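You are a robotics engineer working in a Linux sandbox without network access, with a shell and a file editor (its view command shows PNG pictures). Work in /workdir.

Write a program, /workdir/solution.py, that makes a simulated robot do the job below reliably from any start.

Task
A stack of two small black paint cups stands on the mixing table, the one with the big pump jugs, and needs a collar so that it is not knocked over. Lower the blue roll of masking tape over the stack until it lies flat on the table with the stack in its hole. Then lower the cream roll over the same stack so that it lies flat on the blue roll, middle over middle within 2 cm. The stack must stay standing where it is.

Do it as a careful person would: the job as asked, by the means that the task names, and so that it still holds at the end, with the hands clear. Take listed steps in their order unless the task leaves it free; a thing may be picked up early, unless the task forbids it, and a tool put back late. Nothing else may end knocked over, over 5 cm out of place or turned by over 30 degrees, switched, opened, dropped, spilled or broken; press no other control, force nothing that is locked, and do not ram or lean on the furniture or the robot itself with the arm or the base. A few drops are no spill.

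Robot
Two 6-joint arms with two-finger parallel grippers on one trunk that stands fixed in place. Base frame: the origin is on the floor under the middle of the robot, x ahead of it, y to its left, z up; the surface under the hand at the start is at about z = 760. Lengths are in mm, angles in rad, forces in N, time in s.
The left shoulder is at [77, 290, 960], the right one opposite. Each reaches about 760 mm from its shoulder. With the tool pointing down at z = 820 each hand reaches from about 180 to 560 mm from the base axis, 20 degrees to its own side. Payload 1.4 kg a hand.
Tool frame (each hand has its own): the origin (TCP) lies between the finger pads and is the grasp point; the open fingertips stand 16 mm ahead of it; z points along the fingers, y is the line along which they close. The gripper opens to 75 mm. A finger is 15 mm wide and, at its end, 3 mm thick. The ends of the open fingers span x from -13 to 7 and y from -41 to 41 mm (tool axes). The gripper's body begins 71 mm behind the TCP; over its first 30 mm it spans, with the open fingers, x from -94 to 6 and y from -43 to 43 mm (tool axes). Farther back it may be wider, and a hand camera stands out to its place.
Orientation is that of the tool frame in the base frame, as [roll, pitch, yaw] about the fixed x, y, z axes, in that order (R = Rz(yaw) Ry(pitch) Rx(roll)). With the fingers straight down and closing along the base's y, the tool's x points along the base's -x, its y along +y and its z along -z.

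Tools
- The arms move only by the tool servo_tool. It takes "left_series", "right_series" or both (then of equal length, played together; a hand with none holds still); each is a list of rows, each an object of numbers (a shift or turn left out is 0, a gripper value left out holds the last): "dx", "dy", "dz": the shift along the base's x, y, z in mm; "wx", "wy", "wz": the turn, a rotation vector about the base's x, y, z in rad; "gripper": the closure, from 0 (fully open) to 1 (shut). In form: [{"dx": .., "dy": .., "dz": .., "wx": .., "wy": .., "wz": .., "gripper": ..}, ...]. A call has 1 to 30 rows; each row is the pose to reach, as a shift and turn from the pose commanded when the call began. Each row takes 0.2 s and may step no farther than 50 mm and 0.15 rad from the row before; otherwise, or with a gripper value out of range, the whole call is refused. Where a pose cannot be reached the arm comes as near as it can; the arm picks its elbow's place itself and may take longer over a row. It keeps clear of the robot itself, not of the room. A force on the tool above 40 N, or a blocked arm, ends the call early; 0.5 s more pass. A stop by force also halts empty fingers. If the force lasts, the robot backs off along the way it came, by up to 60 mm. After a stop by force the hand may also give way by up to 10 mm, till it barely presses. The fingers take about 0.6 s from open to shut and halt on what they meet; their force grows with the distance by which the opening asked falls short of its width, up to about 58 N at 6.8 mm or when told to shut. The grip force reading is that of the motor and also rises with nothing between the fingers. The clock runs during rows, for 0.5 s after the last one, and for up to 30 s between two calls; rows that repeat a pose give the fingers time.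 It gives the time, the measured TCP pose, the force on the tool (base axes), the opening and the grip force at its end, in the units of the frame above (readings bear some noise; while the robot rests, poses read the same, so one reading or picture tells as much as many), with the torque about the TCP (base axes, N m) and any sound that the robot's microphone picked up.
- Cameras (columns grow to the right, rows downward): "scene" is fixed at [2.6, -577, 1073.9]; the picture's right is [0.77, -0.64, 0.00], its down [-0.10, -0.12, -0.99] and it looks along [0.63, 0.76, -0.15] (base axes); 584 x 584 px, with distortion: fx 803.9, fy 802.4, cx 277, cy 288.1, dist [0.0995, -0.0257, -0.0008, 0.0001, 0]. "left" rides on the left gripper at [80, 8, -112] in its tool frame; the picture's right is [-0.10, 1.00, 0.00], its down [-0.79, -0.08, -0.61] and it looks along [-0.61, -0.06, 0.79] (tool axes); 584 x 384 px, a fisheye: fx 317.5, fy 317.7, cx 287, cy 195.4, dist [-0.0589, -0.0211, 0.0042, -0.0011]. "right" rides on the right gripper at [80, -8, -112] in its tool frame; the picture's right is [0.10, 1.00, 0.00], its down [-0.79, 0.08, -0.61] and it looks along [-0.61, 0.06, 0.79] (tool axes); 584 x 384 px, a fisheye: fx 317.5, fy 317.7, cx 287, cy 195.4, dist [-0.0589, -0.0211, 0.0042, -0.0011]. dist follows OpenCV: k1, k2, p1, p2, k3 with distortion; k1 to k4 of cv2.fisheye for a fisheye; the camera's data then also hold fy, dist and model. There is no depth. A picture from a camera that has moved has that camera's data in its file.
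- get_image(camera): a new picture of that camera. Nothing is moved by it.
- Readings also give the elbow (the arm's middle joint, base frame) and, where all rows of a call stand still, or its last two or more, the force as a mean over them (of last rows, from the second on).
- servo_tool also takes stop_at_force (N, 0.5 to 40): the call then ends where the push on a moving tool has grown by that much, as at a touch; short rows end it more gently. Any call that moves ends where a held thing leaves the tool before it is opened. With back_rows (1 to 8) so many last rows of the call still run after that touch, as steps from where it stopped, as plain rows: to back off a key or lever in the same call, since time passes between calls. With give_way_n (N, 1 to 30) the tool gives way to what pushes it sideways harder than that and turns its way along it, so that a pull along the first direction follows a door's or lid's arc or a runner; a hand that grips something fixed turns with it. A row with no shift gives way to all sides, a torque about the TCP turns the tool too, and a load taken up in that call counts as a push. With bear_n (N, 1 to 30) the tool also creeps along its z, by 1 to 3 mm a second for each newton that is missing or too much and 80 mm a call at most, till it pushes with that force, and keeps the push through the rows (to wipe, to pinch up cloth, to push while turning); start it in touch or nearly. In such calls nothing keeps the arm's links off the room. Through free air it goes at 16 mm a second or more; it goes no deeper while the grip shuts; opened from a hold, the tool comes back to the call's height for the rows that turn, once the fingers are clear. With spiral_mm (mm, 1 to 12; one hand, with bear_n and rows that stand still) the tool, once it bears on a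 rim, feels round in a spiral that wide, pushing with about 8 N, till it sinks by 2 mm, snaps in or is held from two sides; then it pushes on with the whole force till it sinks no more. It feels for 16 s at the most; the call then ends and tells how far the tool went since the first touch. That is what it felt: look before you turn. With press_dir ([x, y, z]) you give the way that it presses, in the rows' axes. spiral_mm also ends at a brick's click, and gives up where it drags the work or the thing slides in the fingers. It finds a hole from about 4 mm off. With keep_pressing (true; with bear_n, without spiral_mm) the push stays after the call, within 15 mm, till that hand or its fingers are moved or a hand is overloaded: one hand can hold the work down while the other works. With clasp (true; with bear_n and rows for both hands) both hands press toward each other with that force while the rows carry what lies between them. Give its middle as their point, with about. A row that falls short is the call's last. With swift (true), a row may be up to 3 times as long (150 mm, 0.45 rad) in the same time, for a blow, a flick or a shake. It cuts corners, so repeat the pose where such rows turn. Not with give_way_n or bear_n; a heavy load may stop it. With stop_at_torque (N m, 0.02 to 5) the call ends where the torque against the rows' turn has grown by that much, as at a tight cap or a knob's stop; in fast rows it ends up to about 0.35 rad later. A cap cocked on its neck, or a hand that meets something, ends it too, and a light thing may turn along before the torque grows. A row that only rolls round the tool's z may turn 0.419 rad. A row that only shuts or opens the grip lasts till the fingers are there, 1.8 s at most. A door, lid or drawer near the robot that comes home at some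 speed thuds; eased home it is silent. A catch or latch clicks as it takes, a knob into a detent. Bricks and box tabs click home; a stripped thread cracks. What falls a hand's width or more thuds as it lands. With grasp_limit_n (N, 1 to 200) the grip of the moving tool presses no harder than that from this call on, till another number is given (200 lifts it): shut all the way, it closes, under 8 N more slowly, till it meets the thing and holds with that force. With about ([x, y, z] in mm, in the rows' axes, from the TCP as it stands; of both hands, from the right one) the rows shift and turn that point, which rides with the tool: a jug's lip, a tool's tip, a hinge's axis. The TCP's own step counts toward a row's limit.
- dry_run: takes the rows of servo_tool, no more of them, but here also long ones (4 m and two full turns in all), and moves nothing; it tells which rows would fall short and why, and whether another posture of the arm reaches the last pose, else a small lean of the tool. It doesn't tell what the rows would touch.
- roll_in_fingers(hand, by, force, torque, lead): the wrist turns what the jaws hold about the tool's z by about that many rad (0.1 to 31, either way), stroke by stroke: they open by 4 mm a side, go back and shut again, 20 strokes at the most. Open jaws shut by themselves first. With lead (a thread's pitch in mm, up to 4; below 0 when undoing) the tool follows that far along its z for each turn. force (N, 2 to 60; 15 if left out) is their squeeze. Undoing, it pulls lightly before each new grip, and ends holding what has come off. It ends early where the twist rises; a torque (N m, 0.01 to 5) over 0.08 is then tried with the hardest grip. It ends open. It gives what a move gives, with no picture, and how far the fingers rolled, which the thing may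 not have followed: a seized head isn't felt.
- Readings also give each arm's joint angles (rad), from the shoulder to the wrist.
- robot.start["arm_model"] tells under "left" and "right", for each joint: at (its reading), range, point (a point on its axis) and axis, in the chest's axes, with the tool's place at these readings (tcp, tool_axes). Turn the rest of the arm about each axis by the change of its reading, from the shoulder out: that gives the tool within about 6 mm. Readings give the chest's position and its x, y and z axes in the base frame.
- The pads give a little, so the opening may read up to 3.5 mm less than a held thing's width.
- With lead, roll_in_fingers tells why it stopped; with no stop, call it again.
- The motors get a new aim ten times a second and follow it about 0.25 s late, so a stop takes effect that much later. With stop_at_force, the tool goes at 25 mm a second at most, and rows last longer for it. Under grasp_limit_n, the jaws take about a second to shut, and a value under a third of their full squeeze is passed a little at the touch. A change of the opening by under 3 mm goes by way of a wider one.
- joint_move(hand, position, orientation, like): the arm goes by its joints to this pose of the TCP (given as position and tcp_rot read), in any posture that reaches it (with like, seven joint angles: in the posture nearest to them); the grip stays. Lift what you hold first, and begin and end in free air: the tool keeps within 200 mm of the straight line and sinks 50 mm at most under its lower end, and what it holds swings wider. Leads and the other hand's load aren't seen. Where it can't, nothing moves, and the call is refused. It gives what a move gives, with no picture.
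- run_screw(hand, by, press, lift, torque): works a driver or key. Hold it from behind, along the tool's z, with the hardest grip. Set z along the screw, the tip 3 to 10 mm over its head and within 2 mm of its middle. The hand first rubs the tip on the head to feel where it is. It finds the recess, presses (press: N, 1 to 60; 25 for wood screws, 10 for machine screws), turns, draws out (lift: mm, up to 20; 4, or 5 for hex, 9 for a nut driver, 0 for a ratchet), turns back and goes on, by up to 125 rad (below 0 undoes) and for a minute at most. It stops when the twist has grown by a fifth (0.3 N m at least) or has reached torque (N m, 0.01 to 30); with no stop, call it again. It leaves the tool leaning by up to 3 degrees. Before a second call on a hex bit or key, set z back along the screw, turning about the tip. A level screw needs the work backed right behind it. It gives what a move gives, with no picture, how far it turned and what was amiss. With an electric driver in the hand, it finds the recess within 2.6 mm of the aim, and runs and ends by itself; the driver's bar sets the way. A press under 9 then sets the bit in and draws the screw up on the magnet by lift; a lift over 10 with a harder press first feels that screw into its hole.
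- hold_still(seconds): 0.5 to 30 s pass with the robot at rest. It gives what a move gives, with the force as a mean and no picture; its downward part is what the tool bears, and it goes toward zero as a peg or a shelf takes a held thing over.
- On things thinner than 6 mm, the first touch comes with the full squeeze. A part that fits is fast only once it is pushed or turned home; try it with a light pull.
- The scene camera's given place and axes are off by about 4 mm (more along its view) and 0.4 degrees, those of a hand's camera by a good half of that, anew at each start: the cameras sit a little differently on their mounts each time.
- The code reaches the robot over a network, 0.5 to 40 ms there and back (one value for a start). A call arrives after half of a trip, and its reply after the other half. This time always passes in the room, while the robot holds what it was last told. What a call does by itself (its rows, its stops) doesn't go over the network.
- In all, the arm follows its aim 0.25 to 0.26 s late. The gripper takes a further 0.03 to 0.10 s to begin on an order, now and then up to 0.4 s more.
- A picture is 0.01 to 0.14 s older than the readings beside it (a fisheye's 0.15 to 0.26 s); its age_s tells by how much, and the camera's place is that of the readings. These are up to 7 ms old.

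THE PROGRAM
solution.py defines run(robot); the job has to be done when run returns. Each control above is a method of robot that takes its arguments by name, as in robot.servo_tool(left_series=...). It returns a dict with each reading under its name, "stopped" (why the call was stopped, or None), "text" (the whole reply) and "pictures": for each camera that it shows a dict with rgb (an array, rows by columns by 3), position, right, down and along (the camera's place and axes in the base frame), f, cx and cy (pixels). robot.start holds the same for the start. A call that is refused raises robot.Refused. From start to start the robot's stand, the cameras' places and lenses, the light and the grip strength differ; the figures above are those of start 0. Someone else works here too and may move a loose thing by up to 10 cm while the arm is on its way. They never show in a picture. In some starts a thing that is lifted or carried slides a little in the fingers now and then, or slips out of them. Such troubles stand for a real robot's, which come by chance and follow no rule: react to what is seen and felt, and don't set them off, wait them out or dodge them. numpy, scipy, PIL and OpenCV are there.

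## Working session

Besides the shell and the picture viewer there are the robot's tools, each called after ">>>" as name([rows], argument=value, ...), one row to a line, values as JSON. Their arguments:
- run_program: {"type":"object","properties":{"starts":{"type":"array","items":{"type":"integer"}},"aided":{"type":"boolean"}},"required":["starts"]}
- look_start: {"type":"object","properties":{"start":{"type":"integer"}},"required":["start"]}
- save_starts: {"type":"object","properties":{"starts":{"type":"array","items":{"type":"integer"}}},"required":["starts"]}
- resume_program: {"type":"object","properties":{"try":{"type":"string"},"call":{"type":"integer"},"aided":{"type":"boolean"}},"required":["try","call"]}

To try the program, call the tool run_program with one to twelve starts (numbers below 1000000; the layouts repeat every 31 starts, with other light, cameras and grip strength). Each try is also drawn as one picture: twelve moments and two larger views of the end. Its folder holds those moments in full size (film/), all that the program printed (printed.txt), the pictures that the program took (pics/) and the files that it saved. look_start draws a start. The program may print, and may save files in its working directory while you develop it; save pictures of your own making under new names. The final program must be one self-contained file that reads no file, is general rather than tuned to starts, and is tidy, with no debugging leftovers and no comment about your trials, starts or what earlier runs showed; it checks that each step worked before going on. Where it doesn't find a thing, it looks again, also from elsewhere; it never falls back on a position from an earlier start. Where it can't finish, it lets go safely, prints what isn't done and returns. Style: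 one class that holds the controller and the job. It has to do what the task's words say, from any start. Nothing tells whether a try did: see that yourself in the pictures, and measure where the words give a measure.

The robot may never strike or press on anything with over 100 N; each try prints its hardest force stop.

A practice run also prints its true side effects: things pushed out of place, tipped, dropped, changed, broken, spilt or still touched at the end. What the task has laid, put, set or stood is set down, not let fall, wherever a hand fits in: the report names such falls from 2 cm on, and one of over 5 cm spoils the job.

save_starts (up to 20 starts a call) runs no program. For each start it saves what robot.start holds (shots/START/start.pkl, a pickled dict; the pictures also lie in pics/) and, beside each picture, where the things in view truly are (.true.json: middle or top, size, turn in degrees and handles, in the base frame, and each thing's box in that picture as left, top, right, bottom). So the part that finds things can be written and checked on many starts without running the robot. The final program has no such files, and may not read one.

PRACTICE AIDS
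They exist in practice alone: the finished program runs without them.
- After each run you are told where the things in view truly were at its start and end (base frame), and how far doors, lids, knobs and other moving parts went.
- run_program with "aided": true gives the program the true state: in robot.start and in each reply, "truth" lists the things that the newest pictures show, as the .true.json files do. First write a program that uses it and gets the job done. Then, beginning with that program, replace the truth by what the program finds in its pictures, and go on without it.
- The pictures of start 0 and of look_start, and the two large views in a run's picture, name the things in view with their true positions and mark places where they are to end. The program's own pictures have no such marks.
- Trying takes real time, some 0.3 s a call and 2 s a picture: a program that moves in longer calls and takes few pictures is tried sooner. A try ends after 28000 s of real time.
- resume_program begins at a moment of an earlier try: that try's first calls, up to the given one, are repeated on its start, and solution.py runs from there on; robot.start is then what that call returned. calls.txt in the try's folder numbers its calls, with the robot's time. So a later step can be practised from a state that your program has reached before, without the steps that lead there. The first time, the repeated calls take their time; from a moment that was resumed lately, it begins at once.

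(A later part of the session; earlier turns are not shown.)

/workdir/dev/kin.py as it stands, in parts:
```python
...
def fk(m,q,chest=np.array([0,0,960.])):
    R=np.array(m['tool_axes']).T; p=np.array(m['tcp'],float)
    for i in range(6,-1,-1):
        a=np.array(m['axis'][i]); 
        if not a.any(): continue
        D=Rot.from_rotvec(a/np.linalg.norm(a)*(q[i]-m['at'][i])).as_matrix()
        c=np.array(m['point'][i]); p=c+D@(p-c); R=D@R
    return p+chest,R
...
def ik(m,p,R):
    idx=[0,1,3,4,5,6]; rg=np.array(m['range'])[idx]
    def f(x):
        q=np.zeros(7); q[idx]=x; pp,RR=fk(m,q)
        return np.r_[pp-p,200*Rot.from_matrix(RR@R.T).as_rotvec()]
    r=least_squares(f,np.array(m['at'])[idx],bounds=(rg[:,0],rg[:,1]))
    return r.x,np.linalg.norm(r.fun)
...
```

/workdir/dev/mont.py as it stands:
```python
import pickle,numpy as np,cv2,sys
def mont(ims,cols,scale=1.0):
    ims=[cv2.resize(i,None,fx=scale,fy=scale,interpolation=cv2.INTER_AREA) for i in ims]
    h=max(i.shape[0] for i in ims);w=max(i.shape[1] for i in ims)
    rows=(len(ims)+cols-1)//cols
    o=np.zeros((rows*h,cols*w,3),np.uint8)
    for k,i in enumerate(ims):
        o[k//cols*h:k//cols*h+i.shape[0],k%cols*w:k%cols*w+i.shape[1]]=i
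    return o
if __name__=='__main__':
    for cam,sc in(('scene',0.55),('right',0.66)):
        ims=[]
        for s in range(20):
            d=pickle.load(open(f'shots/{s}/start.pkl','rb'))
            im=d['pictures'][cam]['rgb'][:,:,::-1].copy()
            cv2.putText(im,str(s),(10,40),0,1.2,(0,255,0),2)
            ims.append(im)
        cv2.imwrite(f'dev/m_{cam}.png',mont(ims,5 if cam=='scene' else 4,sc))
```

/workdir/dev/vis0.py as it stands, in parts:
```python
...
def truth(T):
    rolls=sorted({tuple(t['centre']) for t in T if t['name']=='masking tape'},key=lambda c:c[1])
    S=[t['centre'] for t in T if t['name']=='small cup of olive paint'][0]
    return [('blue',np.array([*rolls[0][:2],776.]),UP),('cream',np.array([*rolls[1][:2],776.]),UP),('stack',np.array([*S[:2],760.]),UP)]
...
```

```bash
cd /workdir; cat > dev/fr.py <<'E'
from kin import *
import cv2
np.set_printoptions(precision=1,suppress=True,linewidth=200)
for run in ('runs/005_start2',):
    L=pickle.load(open(run+'/log.pkl','rb')); m=L[0][1]['arm_model']
    for tag,r in L:
        if 'cmd' not in r: continue
        h=r['hand']; p,R=r['cmd']; q,e=ik(m[h],p,R)
        qm=np.array(r[h+'_joint angles'])
        pf,Rf=fk(m[h],qm)
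        d=(qm[[0,1,3,4,5,6]]-q)*1000
        if h=='left' or tag[1:] in('15','-12'): print(h[0],'%5s'%tag,np.array(r[h+'_position'])-p,np.round(d).astype(int),r[h+'_wrist_force'], pf-r[h+'_position'] if tag[1:]=='15' else '')
E
python3 dev/fr.py
```

```text
l    z3 [1.7 1.1 5.8] [ -3  -7 -10  10   3   4] [-2.4, 2.7, 2.1] 
l    z6 [2.3 0.7 7.7] [ -3  -8 -14  13   3   4] [-0.3, 2.0, 1.7] 
l    z9 [2.  0.7 7.4] [ -3  -9 -13  14   3   4] [-0.6, -0.1, 1.1] 
l   z12 [1.4 0.8 7.8] [ -3 -10 -11  13   3   4] [0.5, 0.0, 1.8] 
l   z15 [1.4 1.  7.5] [ -3 -13  -7  14   3   4] [-0.7, 0.8, 1.4] [-0.1  0.5  0.1]
l   z12 [1.4 1.1 4.5] [-3 -8  0  3  3  4] [-2.1, 2.1, 0.5] 
l    z9 [1.  1.5 1.6] [-3 -7  6 -4  3  4] [-0.3, -0.3, -1.4] 
l    z6 [ 0.2  2.1 -0.7] [-3 -5  9 -4  3  4] [-3.4, 3.6, -1.4] 
l    z3 [ 1.2  1.4 -0.2] [-3  0  4 -4  3  2] [-3.3, 2.3, -1.4] 
l    z0 [ 0.6  2.4 -2.6] [-3  2  7 -3  3  2] [-3.7, 3.8, -2.7] 
l   z-3 [ 1.1  2.  -2.9] [-3  2  6 -5  3  2] [-2.3, 2.3, -0.9] 
l   z-6 [ 0.7  1.9 -4.4] [-3  4  7 -6  3  2] [-1.9, 2.4, -1.4] 
l   z-9 [ 0.6  1.8 -4.8] [-3  6  5 -3  3  2] [-0.9, 2.3, -2.2] 
l  z-12 [ 1.5  1.4 -4.7] [-3  8  2 -5  3  2] [0.3, 0.1, -0.9] 
l    z0 [ 1.   2.3 -0.1] [-4  0 -3  6  3  2] [1.5, -1.3, 0.8] 
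l    f3 [-0.3  2.3  2.5] [ -4 -10   9   0   3   1] [-7.0, 7.6, -0.9] 
l    f6 [1.4 1.2 2.9] [-2 -8  4 -3  2  1] [-3.8, 4.2, -0.7] 
l    f9 [1.5 0.7 2.7] [-3 -7  2 -5  2  0] [-4.3, 4.0, -1.5] 
l   f12 [1.1 1.4 3.6] [ -3 -11   7  -2   2   0] [-4.8, 4.3, -1.9] 
l   f15 [1.4 1.3 3.5] [ -4 -10   6  -4   1  -1] [-3.7, 3.5, -1.5] [0.4 0.4 0. ]
l   f12 [ 2.3 -0.1  1.9] [-3  1 -9  5  2  0] [2.3, -1.9, 0.9] 
l    f9 [ 1.6  0.9 -3.2] [ -3  14 -15  11   2   0] [6.5, -5.6, 1.1] 
l    f6 [ 0.   1.9 -7.6] [ -2  20 -10  13   2   1] [3.8, -3.1, 0.5] 
l    f3 [ 0.8  1.6 -7.1] [ -4  23 -16  16   3   1] [4.1, -4.2, 0.6] 
l    f0 [ 0.3  1.2 -6.6] [ -1  21 -17  15   3   2] [5.0, -4.8, 0.7] 
l   f-3 [ 0.7  1.  -6.4] [ -3  22 -18  18   3   2] [4.1, -4.1, 0.3] 
l   f-6 [ 0.6  1.  -6.8] [ -2  22 -15  13   4   3] [4.0, -3.5, 1.0] 
l   f-9 [-0.5  1.3 -6.6] [ -1  18 -10  12   4   3] [4.3, -4.7, 1.0] 
l  f-12 [-0.6  1.4 -5.9] [-1 18 -8 12  2  4] [4.4, -4.1, 0.5] 
l    f0 [0.2 0.5 6.6] [ -1 -17   5  -3   3   2] [-2.7, 3.3, -0.8] 
l    l3 [-1.2 -0.   3. ] [  3 -10   6  -2   4   5] [-4.9, 3.8, -1.6] 
l    l6 [-2.  -1.2  3.2] [  5 -10   5  -1   4   6] [-4.1, 3.9, -0.7] 
l    l9 [-1.4 -0.3  3.6] [  2 -11   5   0   2   6] [-4.0, 3.8, -1.1] 
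l   l12 [-1.2 -1.   4. ] [  3 -10   3  -1   3   5] [-4.8, 3.3, -1.3] 
l   l15 [-1.5 -1.3  4.5] [  5 -10   3   0   4   6] [-4.2, 3.4, -0.6] [-0.1 -0.  -0.6]
l   l12 [-0.3  0.1  4.6] [  0 -10   1   1   1   0] [-2.8, 2.3, 0.5] 
l    l9 [1.2 0.6 4.4] [-3 -9 -2  3 -1 -3] [-1.3, 1.7, 0.8] 
l    l6 [2.6 1.6 4.3] [-7 -8 -4  4 -4 -6] [-0.6, 0.3, 0.5] 
l    l3 [2.4 1.7 4.4] [-7 -6 -5  5 -8 -9] [1.5, -0.1, 1.5] 
l    l0 [1.4 0.2 4.4] [-4 -5 -7  6 -8 -5] [0.3, -0.2, 0.8] 
l   l-3 [2.  0.5 4.1] [-6 -4 -9  7 -8 -8] [-1.4, 2.3, 0.7] 
l   l-6 [1.9 0.2 4.4] [ -5  -3 -10   8  -8  -6] [0.0, 1.0, 1.0] 
l   l-9 [2.  0.1 4.3] [ -4  -2 -12   9  -7  -7] [0.3, 0.2, 1.1] 
l  l-12 [1.7 0.6 3.2] [ -6  -1 -10   8  -8  -8] [1.8, -1.2, 0.8] 
l    l0 [-1.2 -1.4  3. ] [ 4 -5 -3  4  1  4] [-0.2, 0.6, 0.2] 
r   z15 [0.4 0.3 4.5] [ -2 -12  -1   2  -5   2] [0.1, -0.6, 1.9] [0.1 0.2 0. ]
r  z-12 [-1.1 -1.6 -6.7] [-4 12 10 -9 -5  0] [0.3, 0.1, -2.4] 
r   f15 [-1.7 -0.1  0.6] [  1 -11  13 -10  -2   5] [-2.8, -2.3, -0.1] [ 0.2 -0.1  0.1]
r  f-12 [ 1.2  0.6 -1.6] [-3 10 -9  4 -8 -4] [3.8, 2.4, 0.9] 
r   l15 [-0.6 -2.2 -0.5] [-6 -8 13 -8 -8 -4] [-2.3, -3.8, -0.9] [ 0.   0.1 -0. ]
r  l-12 [ 0.8  2.  -0.5] [ 5  7 -6  0  5  4] [1.2, 1.7, -0.3] 
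```

```bash
cd /workdir; cat > dev/part1.py <<'E'
"""Collar a stack of two paint cups with the blue, then the cream roll of masking tape.

Each roll is pinched by its wall with a hand that leans back, which adds reach and keeps the
thick part of the inner finger away from the cups. The outlines of the rolls and of the stack
are fitted in the pictures, and one Kalman filter keeps their poses together with the errors of
the hands' readings. The roll goes down in short steps under the eye of the hand that holds it.

Lengths are in mm and angles in rad. A pose is a 4x4 matrix; a thing's frame lies in the middle
of its underside, with z along its axis.
"""
import itertools
from types import SimpleNamespace

import cv2
import numpy as np
from numpy.linalg import inv, norm
from scipy.spatial.transform import Rotation

DEG = np.pi / 180
UP = np.array([0.0, 0.0, 1.0])
HANDS = ("left", "right")
ROLLS = ("blue", "cream")
THINGS = ROLLS + ("stack",)

TABLE_Z = 760.0
ROLL_RADIUS, CORE_RADIUS, HOLE_RADIUS, ROLL_HEIGHT = 56.0, 41.0, 38.0, 25.0
LID_RADIUS, FOOT_RADIUS, CUP_FLARE, CUP_HEIGHT, RIM_HEIGHT = 28.3, 19.7, 0.22, 24.8, 22.3
STACK_HEIGHT = 50.0
WORK_AREA = ((220.0, 760.0), (-420.0, 260.0))

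# Colour cues: weights on the relative change of red, green and blue across an edge, scaled so
# that a clear edge gives about 1. Relative changes don't depend on brightness or colour cast.
YELLOWER = np.array([0.5, 0.5, -1.0])
DARKER = np.full(3, -1 / 3)
CREAMIER = np.array([-0.5, 1.5, -1.0])
BROWNER = np.array([1.0, -0.3, -1.0])
TAPE_CUES = {"blue": [-YELLOWER / 0.25], "cream": [CREAMIER / 0.05]}
CORE_CUES = {"blue": [YELLOWER / 0.25], "cream": [BROWNER / 0.08]}
FLOOR_CUES = [-YELLOWER / 0.06]
CUP_CUES = [DARKER / 0.12, YELLOWER / 0.25, -YELLOWER / 0.15]


# ---------------------------------------------------------------------------------- geometry

def unit(vector):
    return vector / norm(vector, axis=-1, keepdims=True)


def pose_of(position, rotation=np.eye(3)):
    pose = np.eye(4)
    pose[:3, :3], pose[:3, 3] = rotation, position
    return pose


def nudged(pose, change):
    """The pose after a shift and a turn (six numbers) in its own axes."""
    return pose @ pose_of(change[:3], Rotation.from_rotvec(change[3:]).as_matrix())


def shifted(pose, shift):
    return pose_of(pose[:3, 3] + shift, pose[:3, :3])


def difference(start, end):
    """Shift and rotation vector, in base axes, that lead from one pose to another."""
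    turn = Rotation.from_matrix(end[:3, :3] @ start[:3, :3].T).as_rotvec()
    return np.r_[end[:3, 3] - start[:3, 3], turn]


def transform(pose, points):
    return points @ pose[:3, :3].T + pose[:3, 3]


def slant(pose):
    """Angle between a thing's axis and the vertical."""
    return np.arccos(np.clip(pose[2, 2], -1, 1))


def apart(one, other):
    """Level distance between two poses."""
    return norm(one[:2, 3] - other[:2, 3])


def inside_thing(name, points):
    """Which points, given in the thing's frame, lie in its material."""
    radius, z = np.hypot(points[..., 0], points[..., 1]), points[..., 2]
    if name in ROLLS:
        return (z > 0) & (z < ROLL_HEIGHT) & (radius > HOLE_RADIUS) & (radius < ROLL_RADIUS)
    level = z % CUP_HEIGHT
    width = np.where(abs(level - RIM_HEIGHT) < 1.0, LID_RADIUS, FOOT_RADIUS + CUP_FLARE * level)
    return (z > 0) & (z < 2 * CUP_HEIGHT - 1) & (radius < width)


def inside_hand(points, opening, margin=2.0):
    """Which points, given in the tool frame, lie in the wedge-shaped fingers or the gripper."""
    x, out, back = points[..., 0], abs(points[..., 1]) - opening / 2, 16 - points[..., 2]
    thickness = 3 + 0.1 * back + 0.003 * back ** 2
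    width = 8 + 0.7 * back + 0.018 * np.maximum(back - 30, 0) ** 2
    finger = ((back > -margin) & (back < 80) & (out > -margin) & (out < thickness + margin)
              & (x < 7 + margin) & (x > -width - margin))
    body = (back > 72) & (back < 260) & (abs(points[..., 1]) < 62) & (x > -96) & (x < 12)
    return finger | body


# ------------------------------------------------------------------------------------ vision

def project(picture, points):
    """Pixels of points given in the camera's frame."""
    x, y, z = points[..., 0], points[..., 1], points[..., 2]
    k = picture["dist"]
    if picture["model"] == "fisheye":
        off_axis = np.hypot(x, y) + 1e-9
        angle = np.arctan2(off_axis, z)
        scale = angle * np.polyval([k[3], k[2], k[1], k[0], 1], angle ** 2) / off_axis
        u, v = x * scale, y * scale
    else:
        x, y = x / np.maximum(z, 1), y / np.maximum(z, 1)
        square = x * x + y * y
        scale = np.polyval([k[4], k[1], k[0], 1], square)
        u = x * scale + 2 * k[2] * x * y + k[3] * (square + 2 * x * x)
        v = y * scale + 2 * k[3] * x * y + k[2] * (square + 2 * y * y)
    return np.stack([picture["cx"] + picture["f"] * u, picture["cy"] + picture["fy"] * v], -1)


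def in_frame(picture, points, pixels):
    height, width = picture["rgb"].shape[:2]
    ahead = points[..., 2] > 0.55 * norm(points, axis=-1)
    return ahead & (pixels > 3).all(-1) & (pixels < [width - 4, height - 4]).all(-1)


def colours_at(image, pixels):
    pixels = np.clip(pixels, -1, 4000).astype(np.float32)
    return cv2.remap(image, pixels[..., 0], pixels[..., 1], cv2.INTER_LINEAR,
                     borderMode=cv2.BORDER_REPLICATE)


def edges_of(name, eye):
    """The edges that a thing can show to an eye, all in the thing's frame.

    Each is (points, outward, along, free side, cues). The free side is 1 where the air lies
    outward of the edge, -1 where it lies inward, and 0 for a mere change of colour.
    """
    def radial(angles):
        return np.stack([np.cos(angles), np.sin(angles), 0 * angles], -1)

    def circle(radius, z):
        outward = radial(np.linspace(0, 2 * np.pi, int(1.7 * radius), endpoint=False))
        return radius * outward + z * UP, outward, np.cross(UP, outward)

    def flanks(radius, flare, low, high):
        z = np.tile(np.linspace(low, high, 5), 2)
        radii = radius + flare * (z - low)
        cosine = np.clip((radii + flare * (eye[2] - z)) / max(norm(eye[:2]), 1), -1, 1)
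        outward = radial(np.arctan2(eye[1], eye[0]) + np.repeat([1, -1], 5) * np.arccos(cosine))
        return radii[:, None] * outward + z[:, None] * UP, outward, UP + flare * outward

    if name in ROLLS:
        outline = (circle(ROLL_RADIUS, ROLL_HEIGHT), circle(ROLL_RADIUS, 0),
                   flanks(ROLL_RADIUS, 0, 3, ROLL_HEIGHT - 3))
        return [edge + (1, TAPE_CUES[name]) for edge in outline] + [
            circle(CORE_RADIUS, ROLL_HEIGHT) + (0, CORE_CUES[name]),
            circle(HOLE_RADIUS, 0) + (-1, FLOOR_CUES)]
    outline = [circle(FOOT_RADIUS, 0.5)]
    for foot in (0, CUP_HEIGHT):
        outline += [circle(LID_RADIUS, foot + RIM_HEIGHT),
                    flanks(FOOT_RADIUS + 2 * CUP_FLARE, CUP_FLARE, foot + 2, foot + 17)]
    return [edge + (1, CUP_CUES) for edge in outline]


def visible_edges(view, name, pose, others):
    """Edge points of a thing that nothing known hides, and their share of its whole outline.

    The poses are in the camera's frame.
    """
    eye = inv(pose)[:3, 3]
    steps = np.r_[0.5:14:0.8, 14:150:3.0][None, :, None]
    found, whole = [], 0
    for points, outward, along, free, cues in edges_of(name, eye):
        probes = points + (free * outward if free else 0.5 * UP)
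        sight = unit(eye - probes)[:, None] * steps
        keep = ~inside_thing(name, probes[:, None] + sight).any(1)
        if free:
            keep &= ~inside_thing(name, probes[:, None] - sight).any(1)
        whole += keep.sum()
        rays = transform(pose, probes[:, None] + sight)
        for other, other_pose in others.items():
            keep &= ~inside_thing(other, transform(inv(other_pose), rays)).any(1)
        seen = transform(pose, points)
        if view.opening is not None:
            depths = np.arange(70.0, 170.0, 2.0)
            near = transform(view.mount, unit(seen)[:, None] * depths[None, :, None])
            before = depths < norm(seen, axis=1)[:, None]
            keep &= ~(inside_hand(near, view.opening) & before).any(1)
        keep &= in_frame(view.picture, seen, project(view.picture, seen))
        if keep.any():
            found.append((points[keep], outward[keep], along[keep], np.array(cues)))
    return found, sum(len(edge[0]) for edge in found) / max(whole, 1)


def match_edge(view, pose, edge, span):
    """Look across an edge, up to span pixels, for its cue: pixels, normals and weights."""
    points, outward, along, cues = edge
    pixels = project(view.picture, transform(pose, points))
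    tangent = project(view.picture, transform(pose, points + along)) - pixels
    away = project(view.picture, transform(pose, points + outward)) - pixels
    normals = unit(tangent[:, ::-1] * [-1, 1])
    normals *= np.where((normals * away).sum(1) < 0, -1, 1)[:, None]
    offsets = np.arange(-np.ceil(span) - 1.5, np.ceil(span) + 1.6, 0.5)
    lines = pixels[:, None] + normals[:, None] * offsets[None, :, None]
    colours = colours_at(view.sharp, lines)
    change = (colours[:, :-4] - colours[:, 4:]) / colours_at(view.smooth, lines[:, 2:-2])
    strength = (change @ cues.T).max(-1)
    before, middle, after = strength[:, :-2], strength[:, 1:-1], strength[:, 2:]
    offsets = offsets[3:-3]
    peaks = np.where((middle >= before) & (middle > after), np.minimum(middle, 2), 0)
    best = np.arange(len(points)), (peaks * np.exp(-0.5 * (offsets / span) ** 2)).argmax(1)
    curvature = np.minimum(before[best] - 2 * middle[best] + after[best], -1e-6)
    offset = offsets[best[1]] + 0.25 * np.clip((before[best] - after[best]) / curvature, -1, 1)
    return pixels + normals * offset[:, None], normals, np.clip(peaks[best] - 0.3, 0, 1)


def fit_thing(view, name, guess, others, doubt):
    """Fit a thing's outline to a picture, from a guess of its pose in the camera's frame.

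    doubt is the spread allowed to the guess: three shifts and two tilts. The result holds the
    pose, its covariance, the share of the outline in view and the share of that which matches.
    """
    per_mm = view.picture["f"] / norm(guess[:3, 3])
    change = np.zeros(5)

    def pose_at(values):
        return nudged(guess, np.r_[values, 0])

    def misses(values):
        pixels = project(view.picture, transform(pose_at(values), points))
        return ((pixels - targets) * normals).sum(1)

    first = np.clip(1.5 * doubt[0], 3, 9)
    for turn, reach in enumerate(np.geomspace(first, 1.2, 6)):
        if turn in (0, 3):
            edges, share = visible_edges(view, name, pose_at(change), others)
            if share < 0.15:
                return None
            points = np.concatenate([edge[0] for edge in edges])
        span = max(2.0, reach * per_mm)
        matches = [match_edge(view, pose_at(change), edge, span) for edge in edges]
        targets, normals, weights = map(np.concatenate, zip(*matches))
        for _ in range(3):
            miss = misses(change)
            slopes = np.stack([(misses(change + step) - miss) / 1e-4
                               for step in 1e-4 * np.eye(5)], 1)
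            trust = weights / (1 + (miss / (0.35 * span)) ** 2) / (0.5 * span) ** 2
            information = slopes.T @ (slopes * trust[:, None]) + np.diag(doubt ** -2.0)
            change -= np.linalg.solve(information, slopes.T @ (trust * miss) + change / doubt ** 2)
    support = np.mean((weights > 0.25) & (abs(misses(change)) < max(0.9, 0.7 * per_mm)))
    return SimpleNamespace(pose=pose_at(change), covariance=inv(information), share=share,
                           support=support)


def contrast_pairs(name):
    """Pairs of spots (radius, angle from the side facing the eye, height) and their cue."""
    near, far = np.linspace(-60, 60, 5) * DEG, np.linspace(90, 270, 7) * DEG
    if name in ROLLS:
        tape, core = TAPE_CUES[name][0], CORE_CUES[name][0]
        return ([((49, a, 25), (65, a, 27), tape) for a in far]
                + [((56, a, 10), (63, a, -4), tape) for a in near]
                + [((38, a, 19), (49, a, 25), core / 2) for a in far[1:-1]]
                + [((38, a, 19), (49, a + np.pi, 25), core / 2) for a in far[1:-1]])
    dark = DARKER / 0.4
    return ([((21, a, 47), (38, a, 51), dark) for a in far]
            + [((21, a, z), (38, np.copysign(np.pi / 2, a), z), dark)
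               for a in near[[0, 1, 3, 4]] for z in (8, 31)]
            + [((20, a, 7), (40, a, -2), dark) for a in near])


def likely_places(view, camera, name, area, heights, count):
    """The places in an area where the colours best suit an upright thing, best first."""
    grid = np.stack(np.meshgrid(np.arange(*area[0], 5.0), np.arange(*area[1], 5.0), [0.0]), -1)
    places = grid.reshape(-1, 3)
    toward = unit((camera[:3, 3] - places) * [1, 1, 0] + 1e-6)
    aside = np.cross(UP, toward)
    pairs = contrast_pairs(name)
    radius, angle, z = np.array([pair[:2] for pair in pairs], float).reshape(-1, 3).T
    spots = (places[:, None] + z[:, None] * UP + toward[:, None] * (radius * np.cos(angle))[:, None]
             + aside[:, None] * (radius * np.sin(angle))[:, None])
    cues = np.array([pair[2] for pair in pairs])
    scores = []
    for height in heights:
        seen = transform(inv(camera), spots + height * UP)
        pixels = project(view.picture, seen)
        shades = np.log(colours_at(view.sharp, pixels))
        shown = in_frame(view.picture, seen, pixels)
        votes = np.clip(((shades[:, 0::2] - shades[:, 1::2]) * cues).sum(-1), -1, 1)
        scores.append((votes * (shown[:, 0::2] & shown[:, 1::2])).mean(1))
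    score, level = np.max(scores, 0), np.argmax(scores, 0)
    best = []
    while len(best) < count and score.max() > 0.3:
        index = score.argmax()
        best.append(places[index] + heights[level[index]] * UP)
        score[norm(places - places[index], axis=1) < 14] = 0
    return best


def make_view(picture, tool=None, opening=None):
    """A picture made ready for fitting; tool is the read pose of the hand that took it."""
    axes = np.array([picture["right"], picture["down"], picture["along"]]).T
    camera = pose_of(picture["position"], Rotation.from_matrix(axes).as_matrix())
    anchor = camera if tool is None else tool
    image = picture["rgb"].astype(np.float32) + 8
    return SimpleNamespace(picture=picture, anchor=anchor, mount=inv(anchor) @ camera,
                           opening=opening, sharp=cv2.GaussianBlur(image, (0, 0), 0.7),
                           smooth=cv2.GaussianBlur(image, (0, 0), 4.0))
E
cat > dev/t1.py <<'E'
from part1 import *
import pickle,json,sys,time
from vis0 import truth
np.set_printoptions(precision=1,suppress=True,linewidth=200)
def rd_pose(d,c): return pose_of(d[c+'_position'],Rotation.from_euler('xyz',d[c+'_tcp_rot']).as_matrix())
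t0=time.time()
for cam in sys.argv[1:]:
  for s in range(40):
    d=pickle.load(open(f'shots/{s}/start.pkl','rb'))
    T=sum([json.load(open(f'shots/{s}/pics/000_{c}.true.json'))['things'] for c in('scene','right','left')],[])
    B={k:c for k,c,n in truth(T)}
    v=make_view(d['pictures'][cam]) if cam=='scene' else make_view(d['pictures'][cam],rd_pose(d,cam),d[cam+'_grip_width'])
    C=v.anchor@v.mount; o=[]
    for name in THINGS:
        hs=(760,776) if name in ROLLS else (760,)
        if cam!='scene': hs=np.mean(hs)+np.array([-20,0,20])
        good=[];bad=[]
        for p in likely_places(v,C,name,WORK_AREA,hs,5):
            f=fit_thing(v,name,inv(C)@pose_of(p),{},np.array([10,10,8,3*DEG,3*DEG]))
            if f is None: continue
            W=C@f.pose; e=W[:3,3]-B[name]
            ray=unit(B[name]-C[:3,3]); lat=norm(e-ray*(e@ray))
            (good if lat<(14 if cam=='scene' else 40) else bad).append((round(f.support,2),round(f.share,2),round(e@ray),round(slant(W)/DEG)))
        o.append('%-22s|%-12s'%(' '.join(map(str,max(good))) if good else '-',' '.join(map(str,max(bad)[:2])) if bad else ''))
    print(s,cam[0],*o)
print(time.time()-t0)
E
python3 dev/t1.py scene
```

```text
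0 s 0.95 1.0 3 0          |             0.75 1.0 0 0          |             0.94 1.0 11 1         |0.52 1.0    
1 s 0.93 1.0 6 0          |             0.94 0.88 3 0         |             0.74 1.0 16 0         |            
2 s 0.87 1.0 11 1         |0.13 1.0     0.87 1.0 9 1          |             0.26 1.0 24 0         |0.39 1.0    
3 s 0.98 1.0 -1 0         |             0.95 1.0 -5 0         |             0.79 1.0 10 0         |0.33 1.0    
4 s -                     |0.97 1.0     -                     |0.72 1.0     0.31 1.0 14 3         |0.88 1.0    
5 s 0.95 1.0 1 1          |             0.88 1.0 -4 1         |             0.77 1.0 26 1         |0.28 1.0    
6 s 0.85 1.0 12 1         |             0.93 1.0 7 1          |             0.73 1.0 24 0         |0.33 1.0    
7 s 0.96 1.0 1 0          |             0.95 1.0 -2 0         |             0.85 1.0 10 1         |            
8 s 0.78 1.0 8 1          |             0.94 1.0 3 0          |             0.78 1.0 19 1         |0.25 1.0    
9 s 0.92 1.0 3 0          |             0.92 0.96 1 0         |             0.84 1.0 14 0         |0.21 1.0    
10 s 0.95 1.0 8 1          |             0.93 1.0 5 0          |             0.75 1.0 9 1          |0.12 1.0    
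11 s 0.58 1.0 7 0          |             0.71 1.0 5 0          |             1.0 1.0 21 0          |0.44 1.0    
12 s 0.93 1.0 9 1          |             0.92 1.0 2 1          |             0.76 1.0 12 1         |0.27 1.0    
13 s 0.6 1.0 7 0           |             0.66 1.0 -5 1         |             1.0 1.0 27 1          |            
14 s 0.99 1.0 3 0          |             0.83 1.0 0 0          |             0.37 1.0 -40 2        |0.22 1.0    
15 s 0.92 1.0 5 0          |             0.93 1.0 2 0          |             0.85 1.0 11 1         |0.57 1.0    
16 s 0.99 1.0 7 1          |             0.9 1.0 2 1           |             0.79 1.0 15 1         |0.14 1.0    
17 s 0.93 1.0 9 0          |             0.95 0.97 4 0         |             0.77 1.0 17 1         |            
18 s 0.97 1.0 14 0         |             0.78 1.0 7 1          |             0.83 1.0 20 1         |0.14 1.0    
19 s 0.99 1.0 -2 1         |             0.89 1.0 -5 0         |             0.76 1.0 13 1         |0.22 1.0    
20 s 0.43 1.0 35 1         |             0.74 1.0 3 0          |             1.0 1.0 32 1          |0.43 1.0    
21 s 0.98 1.0 3 0          |             0.96 1.0 0 0          |             0.7 1.0 7 0           |0.25 1.0    
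22 s 0.86 1.0 -1 1         |             0.88 1.0 -3 1         |             1.0 1.0 19 1          |            
23 s 0.99 1.0 9 1          |             0.83 1.0 6 1          |             0.26 1.0 16 4         |0.24 1.0    
24 s 0.44 1.0 36 2         |0.65 1.0     -                     |0.77 1.0     0.96 1.0 9 1          |0.26 1.0    
25 s 0.95 1.0 -5 1         |0.1 1.0      0.98 1.0 -6 1         |0.24 1.0     0.76 1.0 5 1          |0.42 1.0    
26 s 0.96 1.0 3 1          |             0.94 1.0 -1 1         |             0.78 1.0 24 0         |            
27 s 0.93 1.0 3 0          |             0.94 0.93 -1 0        |0.27 1.0     0.88 1.0 14 1         |0.22 1.0    
28 s 0.73 1.0 4 0          |0.21 1.0     0.93 1.0 2 0          |0.25 1.0     0.7 1.0 13 0          |0.31 1.0    
29 s 0.99 1.0 2 0          |             0.97 1.0 0 0          |             0.75 1.0 9 0          |0.21 1.0    
30 s 0.98 1.0 10 0         |             0.85 1.0 6 0          |             -                     |0.24 1.0    
31 s 0.94 1.0 8 0          |             0.91 0.97 4 0         |0.35 1.0     0.77 1.0 12 0         |0.29 1.0    
32 s 0.99 1.0 -1 0         |             0.94 1.0 -3 0         |             0.72 1.0 2 1          |0.36 1.0    
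33 s 0.97 1.0 -2 0         |             0.8 1.0 -3 0          |             0.77 1.0 7 1          |0.38 1.0    
34 s 0.9 1.0 4 0           |0.13 0.85    0.81 1.0 3 0          |             0.44 1.0 -7 1         |0.51 1.0    
35 s 0.66 1.0 8 1          |             0.74 1.0 -3 0         |             0.91 1.0 15 0         |0.34 1.0    
36 s 0.99 1.0 4 1          |             0.92 1.0 1 1          |             0.79 1.0 17 1         |0.26 1.0    
37 s 1.0 1.0 14 1          |             0.82 1.0 3 0          |             0.83 1.0 11 1         |0.39 1.0    
38 s 0.98 1.0 0 0          |             0.91 1.0 -2 0         |             0.69 1.0 12 0         |0.26 1.0    
39 s 0.99 1.0 -2 1         |             0.97 1.0 -3 1         |             0.75 1.0 21 0         |0.36 1.0    
71.49242830276489
```

```bash
cd /workdir; python3 dev/t1.py right | awk 'NR%2==1'; cat > dev/t2.py <<'E'
import part1
from part1 import *
import pickle,json,collections
from vis0 import truth
from mont import mont
def rd_pose(d,c): return pose_of(d[c+'_position'],Rotation.from_euler('xyz',d[c+'_tcp_rot']).as_matrix())
def draw(v,name,pose,others={},half=None,size=400):
    c=project(v.picture,transform(pose,np.array([0,0,20.]))); half=half or int((50 if name=='stack' else 75)*v.picture['f']/norm(pose[:3,3]))
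    k=size/(2*half); M=np.array([[k,0,size/2-k*c[0]],[0,k,size/2-k*c[1]]])
    im=cv2.warpAffine((255*(v.picture['rgb'][...,::-1]/255.)**.7).astype(np.uint8),M,(size,size),flags=cv2.INTER_CUBIC)
    for e in visible_edges(v,name,pose,others)[0]:
        px=project(v.picture,transform(pose,e[0])); t,n,w=match_edge(v,pose,e,2.)
        ok=(w>.25)&(norm(t-px,axis=1)<max(.9,.7*v.picture['f']/norm(pose[:3,3])))
        for u,o in zip(px,ok): cv2.circle(im,tuple(np.round(M@np.r_[u,1]).astype(int)),2,(0,255,0) if o else (0,0,255),-1)
    return im[::-1,::-1].copy() if v.opening is not None else im
if __name__=='__main__':
    L=pickle.load(open('runs/004_start2/log.pkl','rb')); B={k:c for k,c,n in truth(L[0][1]['truth'])}
    E={k:x for c,k,q,t,R,x,sd in pickle.load(open('dev/err.pkl','rb'))}; ims=[]
    for k,(tag,r) in enumerate(L):
        if 't' in r: rd=r
        if k in (2,6,8,20,22,30,44,46):
            c,p=list(r['pictures'].items())[0]; v=make_view(p,rd_pose(rd,c),rd[c+'_grip_width']); C=v.anchor@v.mount
            fs=[fit_thing(v,'stack',inv(C)@pose_of(q),{},np.array([10,10,8,3*DEG,3*DEG])) for q in likely_places(v,C,'stack',((300,480),(-190,-10)),(745,760,775),4)]
            fs=[f for f in fs if f]
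            if not fs: print(k,'none'); continue
            f=max(fs,key=lambda f:f.support); print(k,round(f.support,2),round(f.share,2),np.round((C@f.pose)[:3,3]-B['stack'],1),np.sqrt(np.diag(f.covariance)).round(2))
            ims.append(draw(v,'stack',f.pose))
    cv2.imwrite('dev/show.png',mont(ims,4,1))
E
python3 dev/t2.py
```

```text
0 r -                     |             -                     |0.09 0.73    0.74 1.0 10 3         |            
2 r 0.86 0.38 7 3         |0.19 0.65    -                     |0.06 1.0     0.83 1.0 12 1         |            
4 r 0.94 0.51 7 2         |             -                     |0.21 0.6     0.86 1.0 13 3         |            
6 r 0.28 0.17 -22 0       |             -                     |             0.89 1.0 11 4         |            
8 r -                     |0.08 0.52    -                     |             0.62 0.91 6 2         |            
10 r 1.0 0.24 -4 1         |0.08 0.89    0.83 0.61 0 1         |0.44 0.7     0.77 1.0 4 1          |            
12 r 1.0 0.19 37 2         |             -                     |0.07 0.89    0.84 1.0 14 5         |            
14 r 0.98 0.31 7 2         |0.0 0.39     0.79 0.67 14 3        |             0.87 0.99 5 1         |            
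16 r 0.98 0.31 -3 4        |0.29 0.49    -                     |0.32 0.46    0.77 1.0 3 3          |            
18 r 1.0 0.24 -5 3         |             -                     |0.38 0.33    0.88 1.0 12 3         |            
20 r 0.92 0.47 22 2        |0.0 0.22     -                     |0.04 0.39    0.82 1.0 9 1          |            
22 r 0.97 0.61 1 1         |0.27 0.51    -                     |0.24 0.77    0.92 1.0 15 3         |            
24 r 0.9 0.57 16 2         |0.22 0.41    -                     |0.0 0.34     0.81 1.0 11 1         |            
26 r 0.97 0.32 21 1        |             -                     |             0.87 1.0 7 3          |            
28 r 0.98 0.23 4 3         |             -                     |0.03 1.0     0.77 1.0 13 1         |            
30 r 0.86 0.41 22 3        |0.19 0.64    -                     |0.0 0.17     0.9 1.0 6 1           |            
32 r 0.96 0.35 22 1        |0.2 0.53     0.76 0.43 -4 3        |             0.76 1.0 12 0         |0.21 0.32   
34 r -                     |0.05 0.67    0.91 0.51 0 2         |             0.69 0.83 13 4        |            
36 r -                     |0.13 0.26    0.83 0.53 7 3         |0.22 0.28    0.74 1.0 7 2          |            
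38 r 0.98 1.0 1 2          |0.18 0.72    -                     |0.23 1.0     0.84 1.0 5 1          |0.79 0.26   
95.62197422981262
2 0.81 1.0 [13.  8. -7.] [1.06 0.68 1.34 0.02 0.02]
6 0.81 1.0 [  1.4 -17.1   2.9] [0.49 1.9  1.31 0.03 0.01]
8 0.86 1.0 [ -2.6 -11.4   8.2] [0.36 1.69 0.99 0.02 0.01]
20 0.86 1.0 [ -8.5 -10.2  -1.7] [0.63 1.19 0.88 0.01 0.01]
22 0.83 1.0 [-9.1 -9.5 -1.9] [0.58 1.13 0.82 0.02 0.01]
30 0.96 1.0 [  4.9   9.6 -11.1] [0.77 0.75 1.25 0.02 0.02]
44 0.73 0.84 [ 0.7 12.9  0.1] [0.94 0.63 0.68 0.01 0.02]
46 0.62 1.0 [2.1 9.2 0.5] [0.6  0.83 0.56 0.02 0.01]
```

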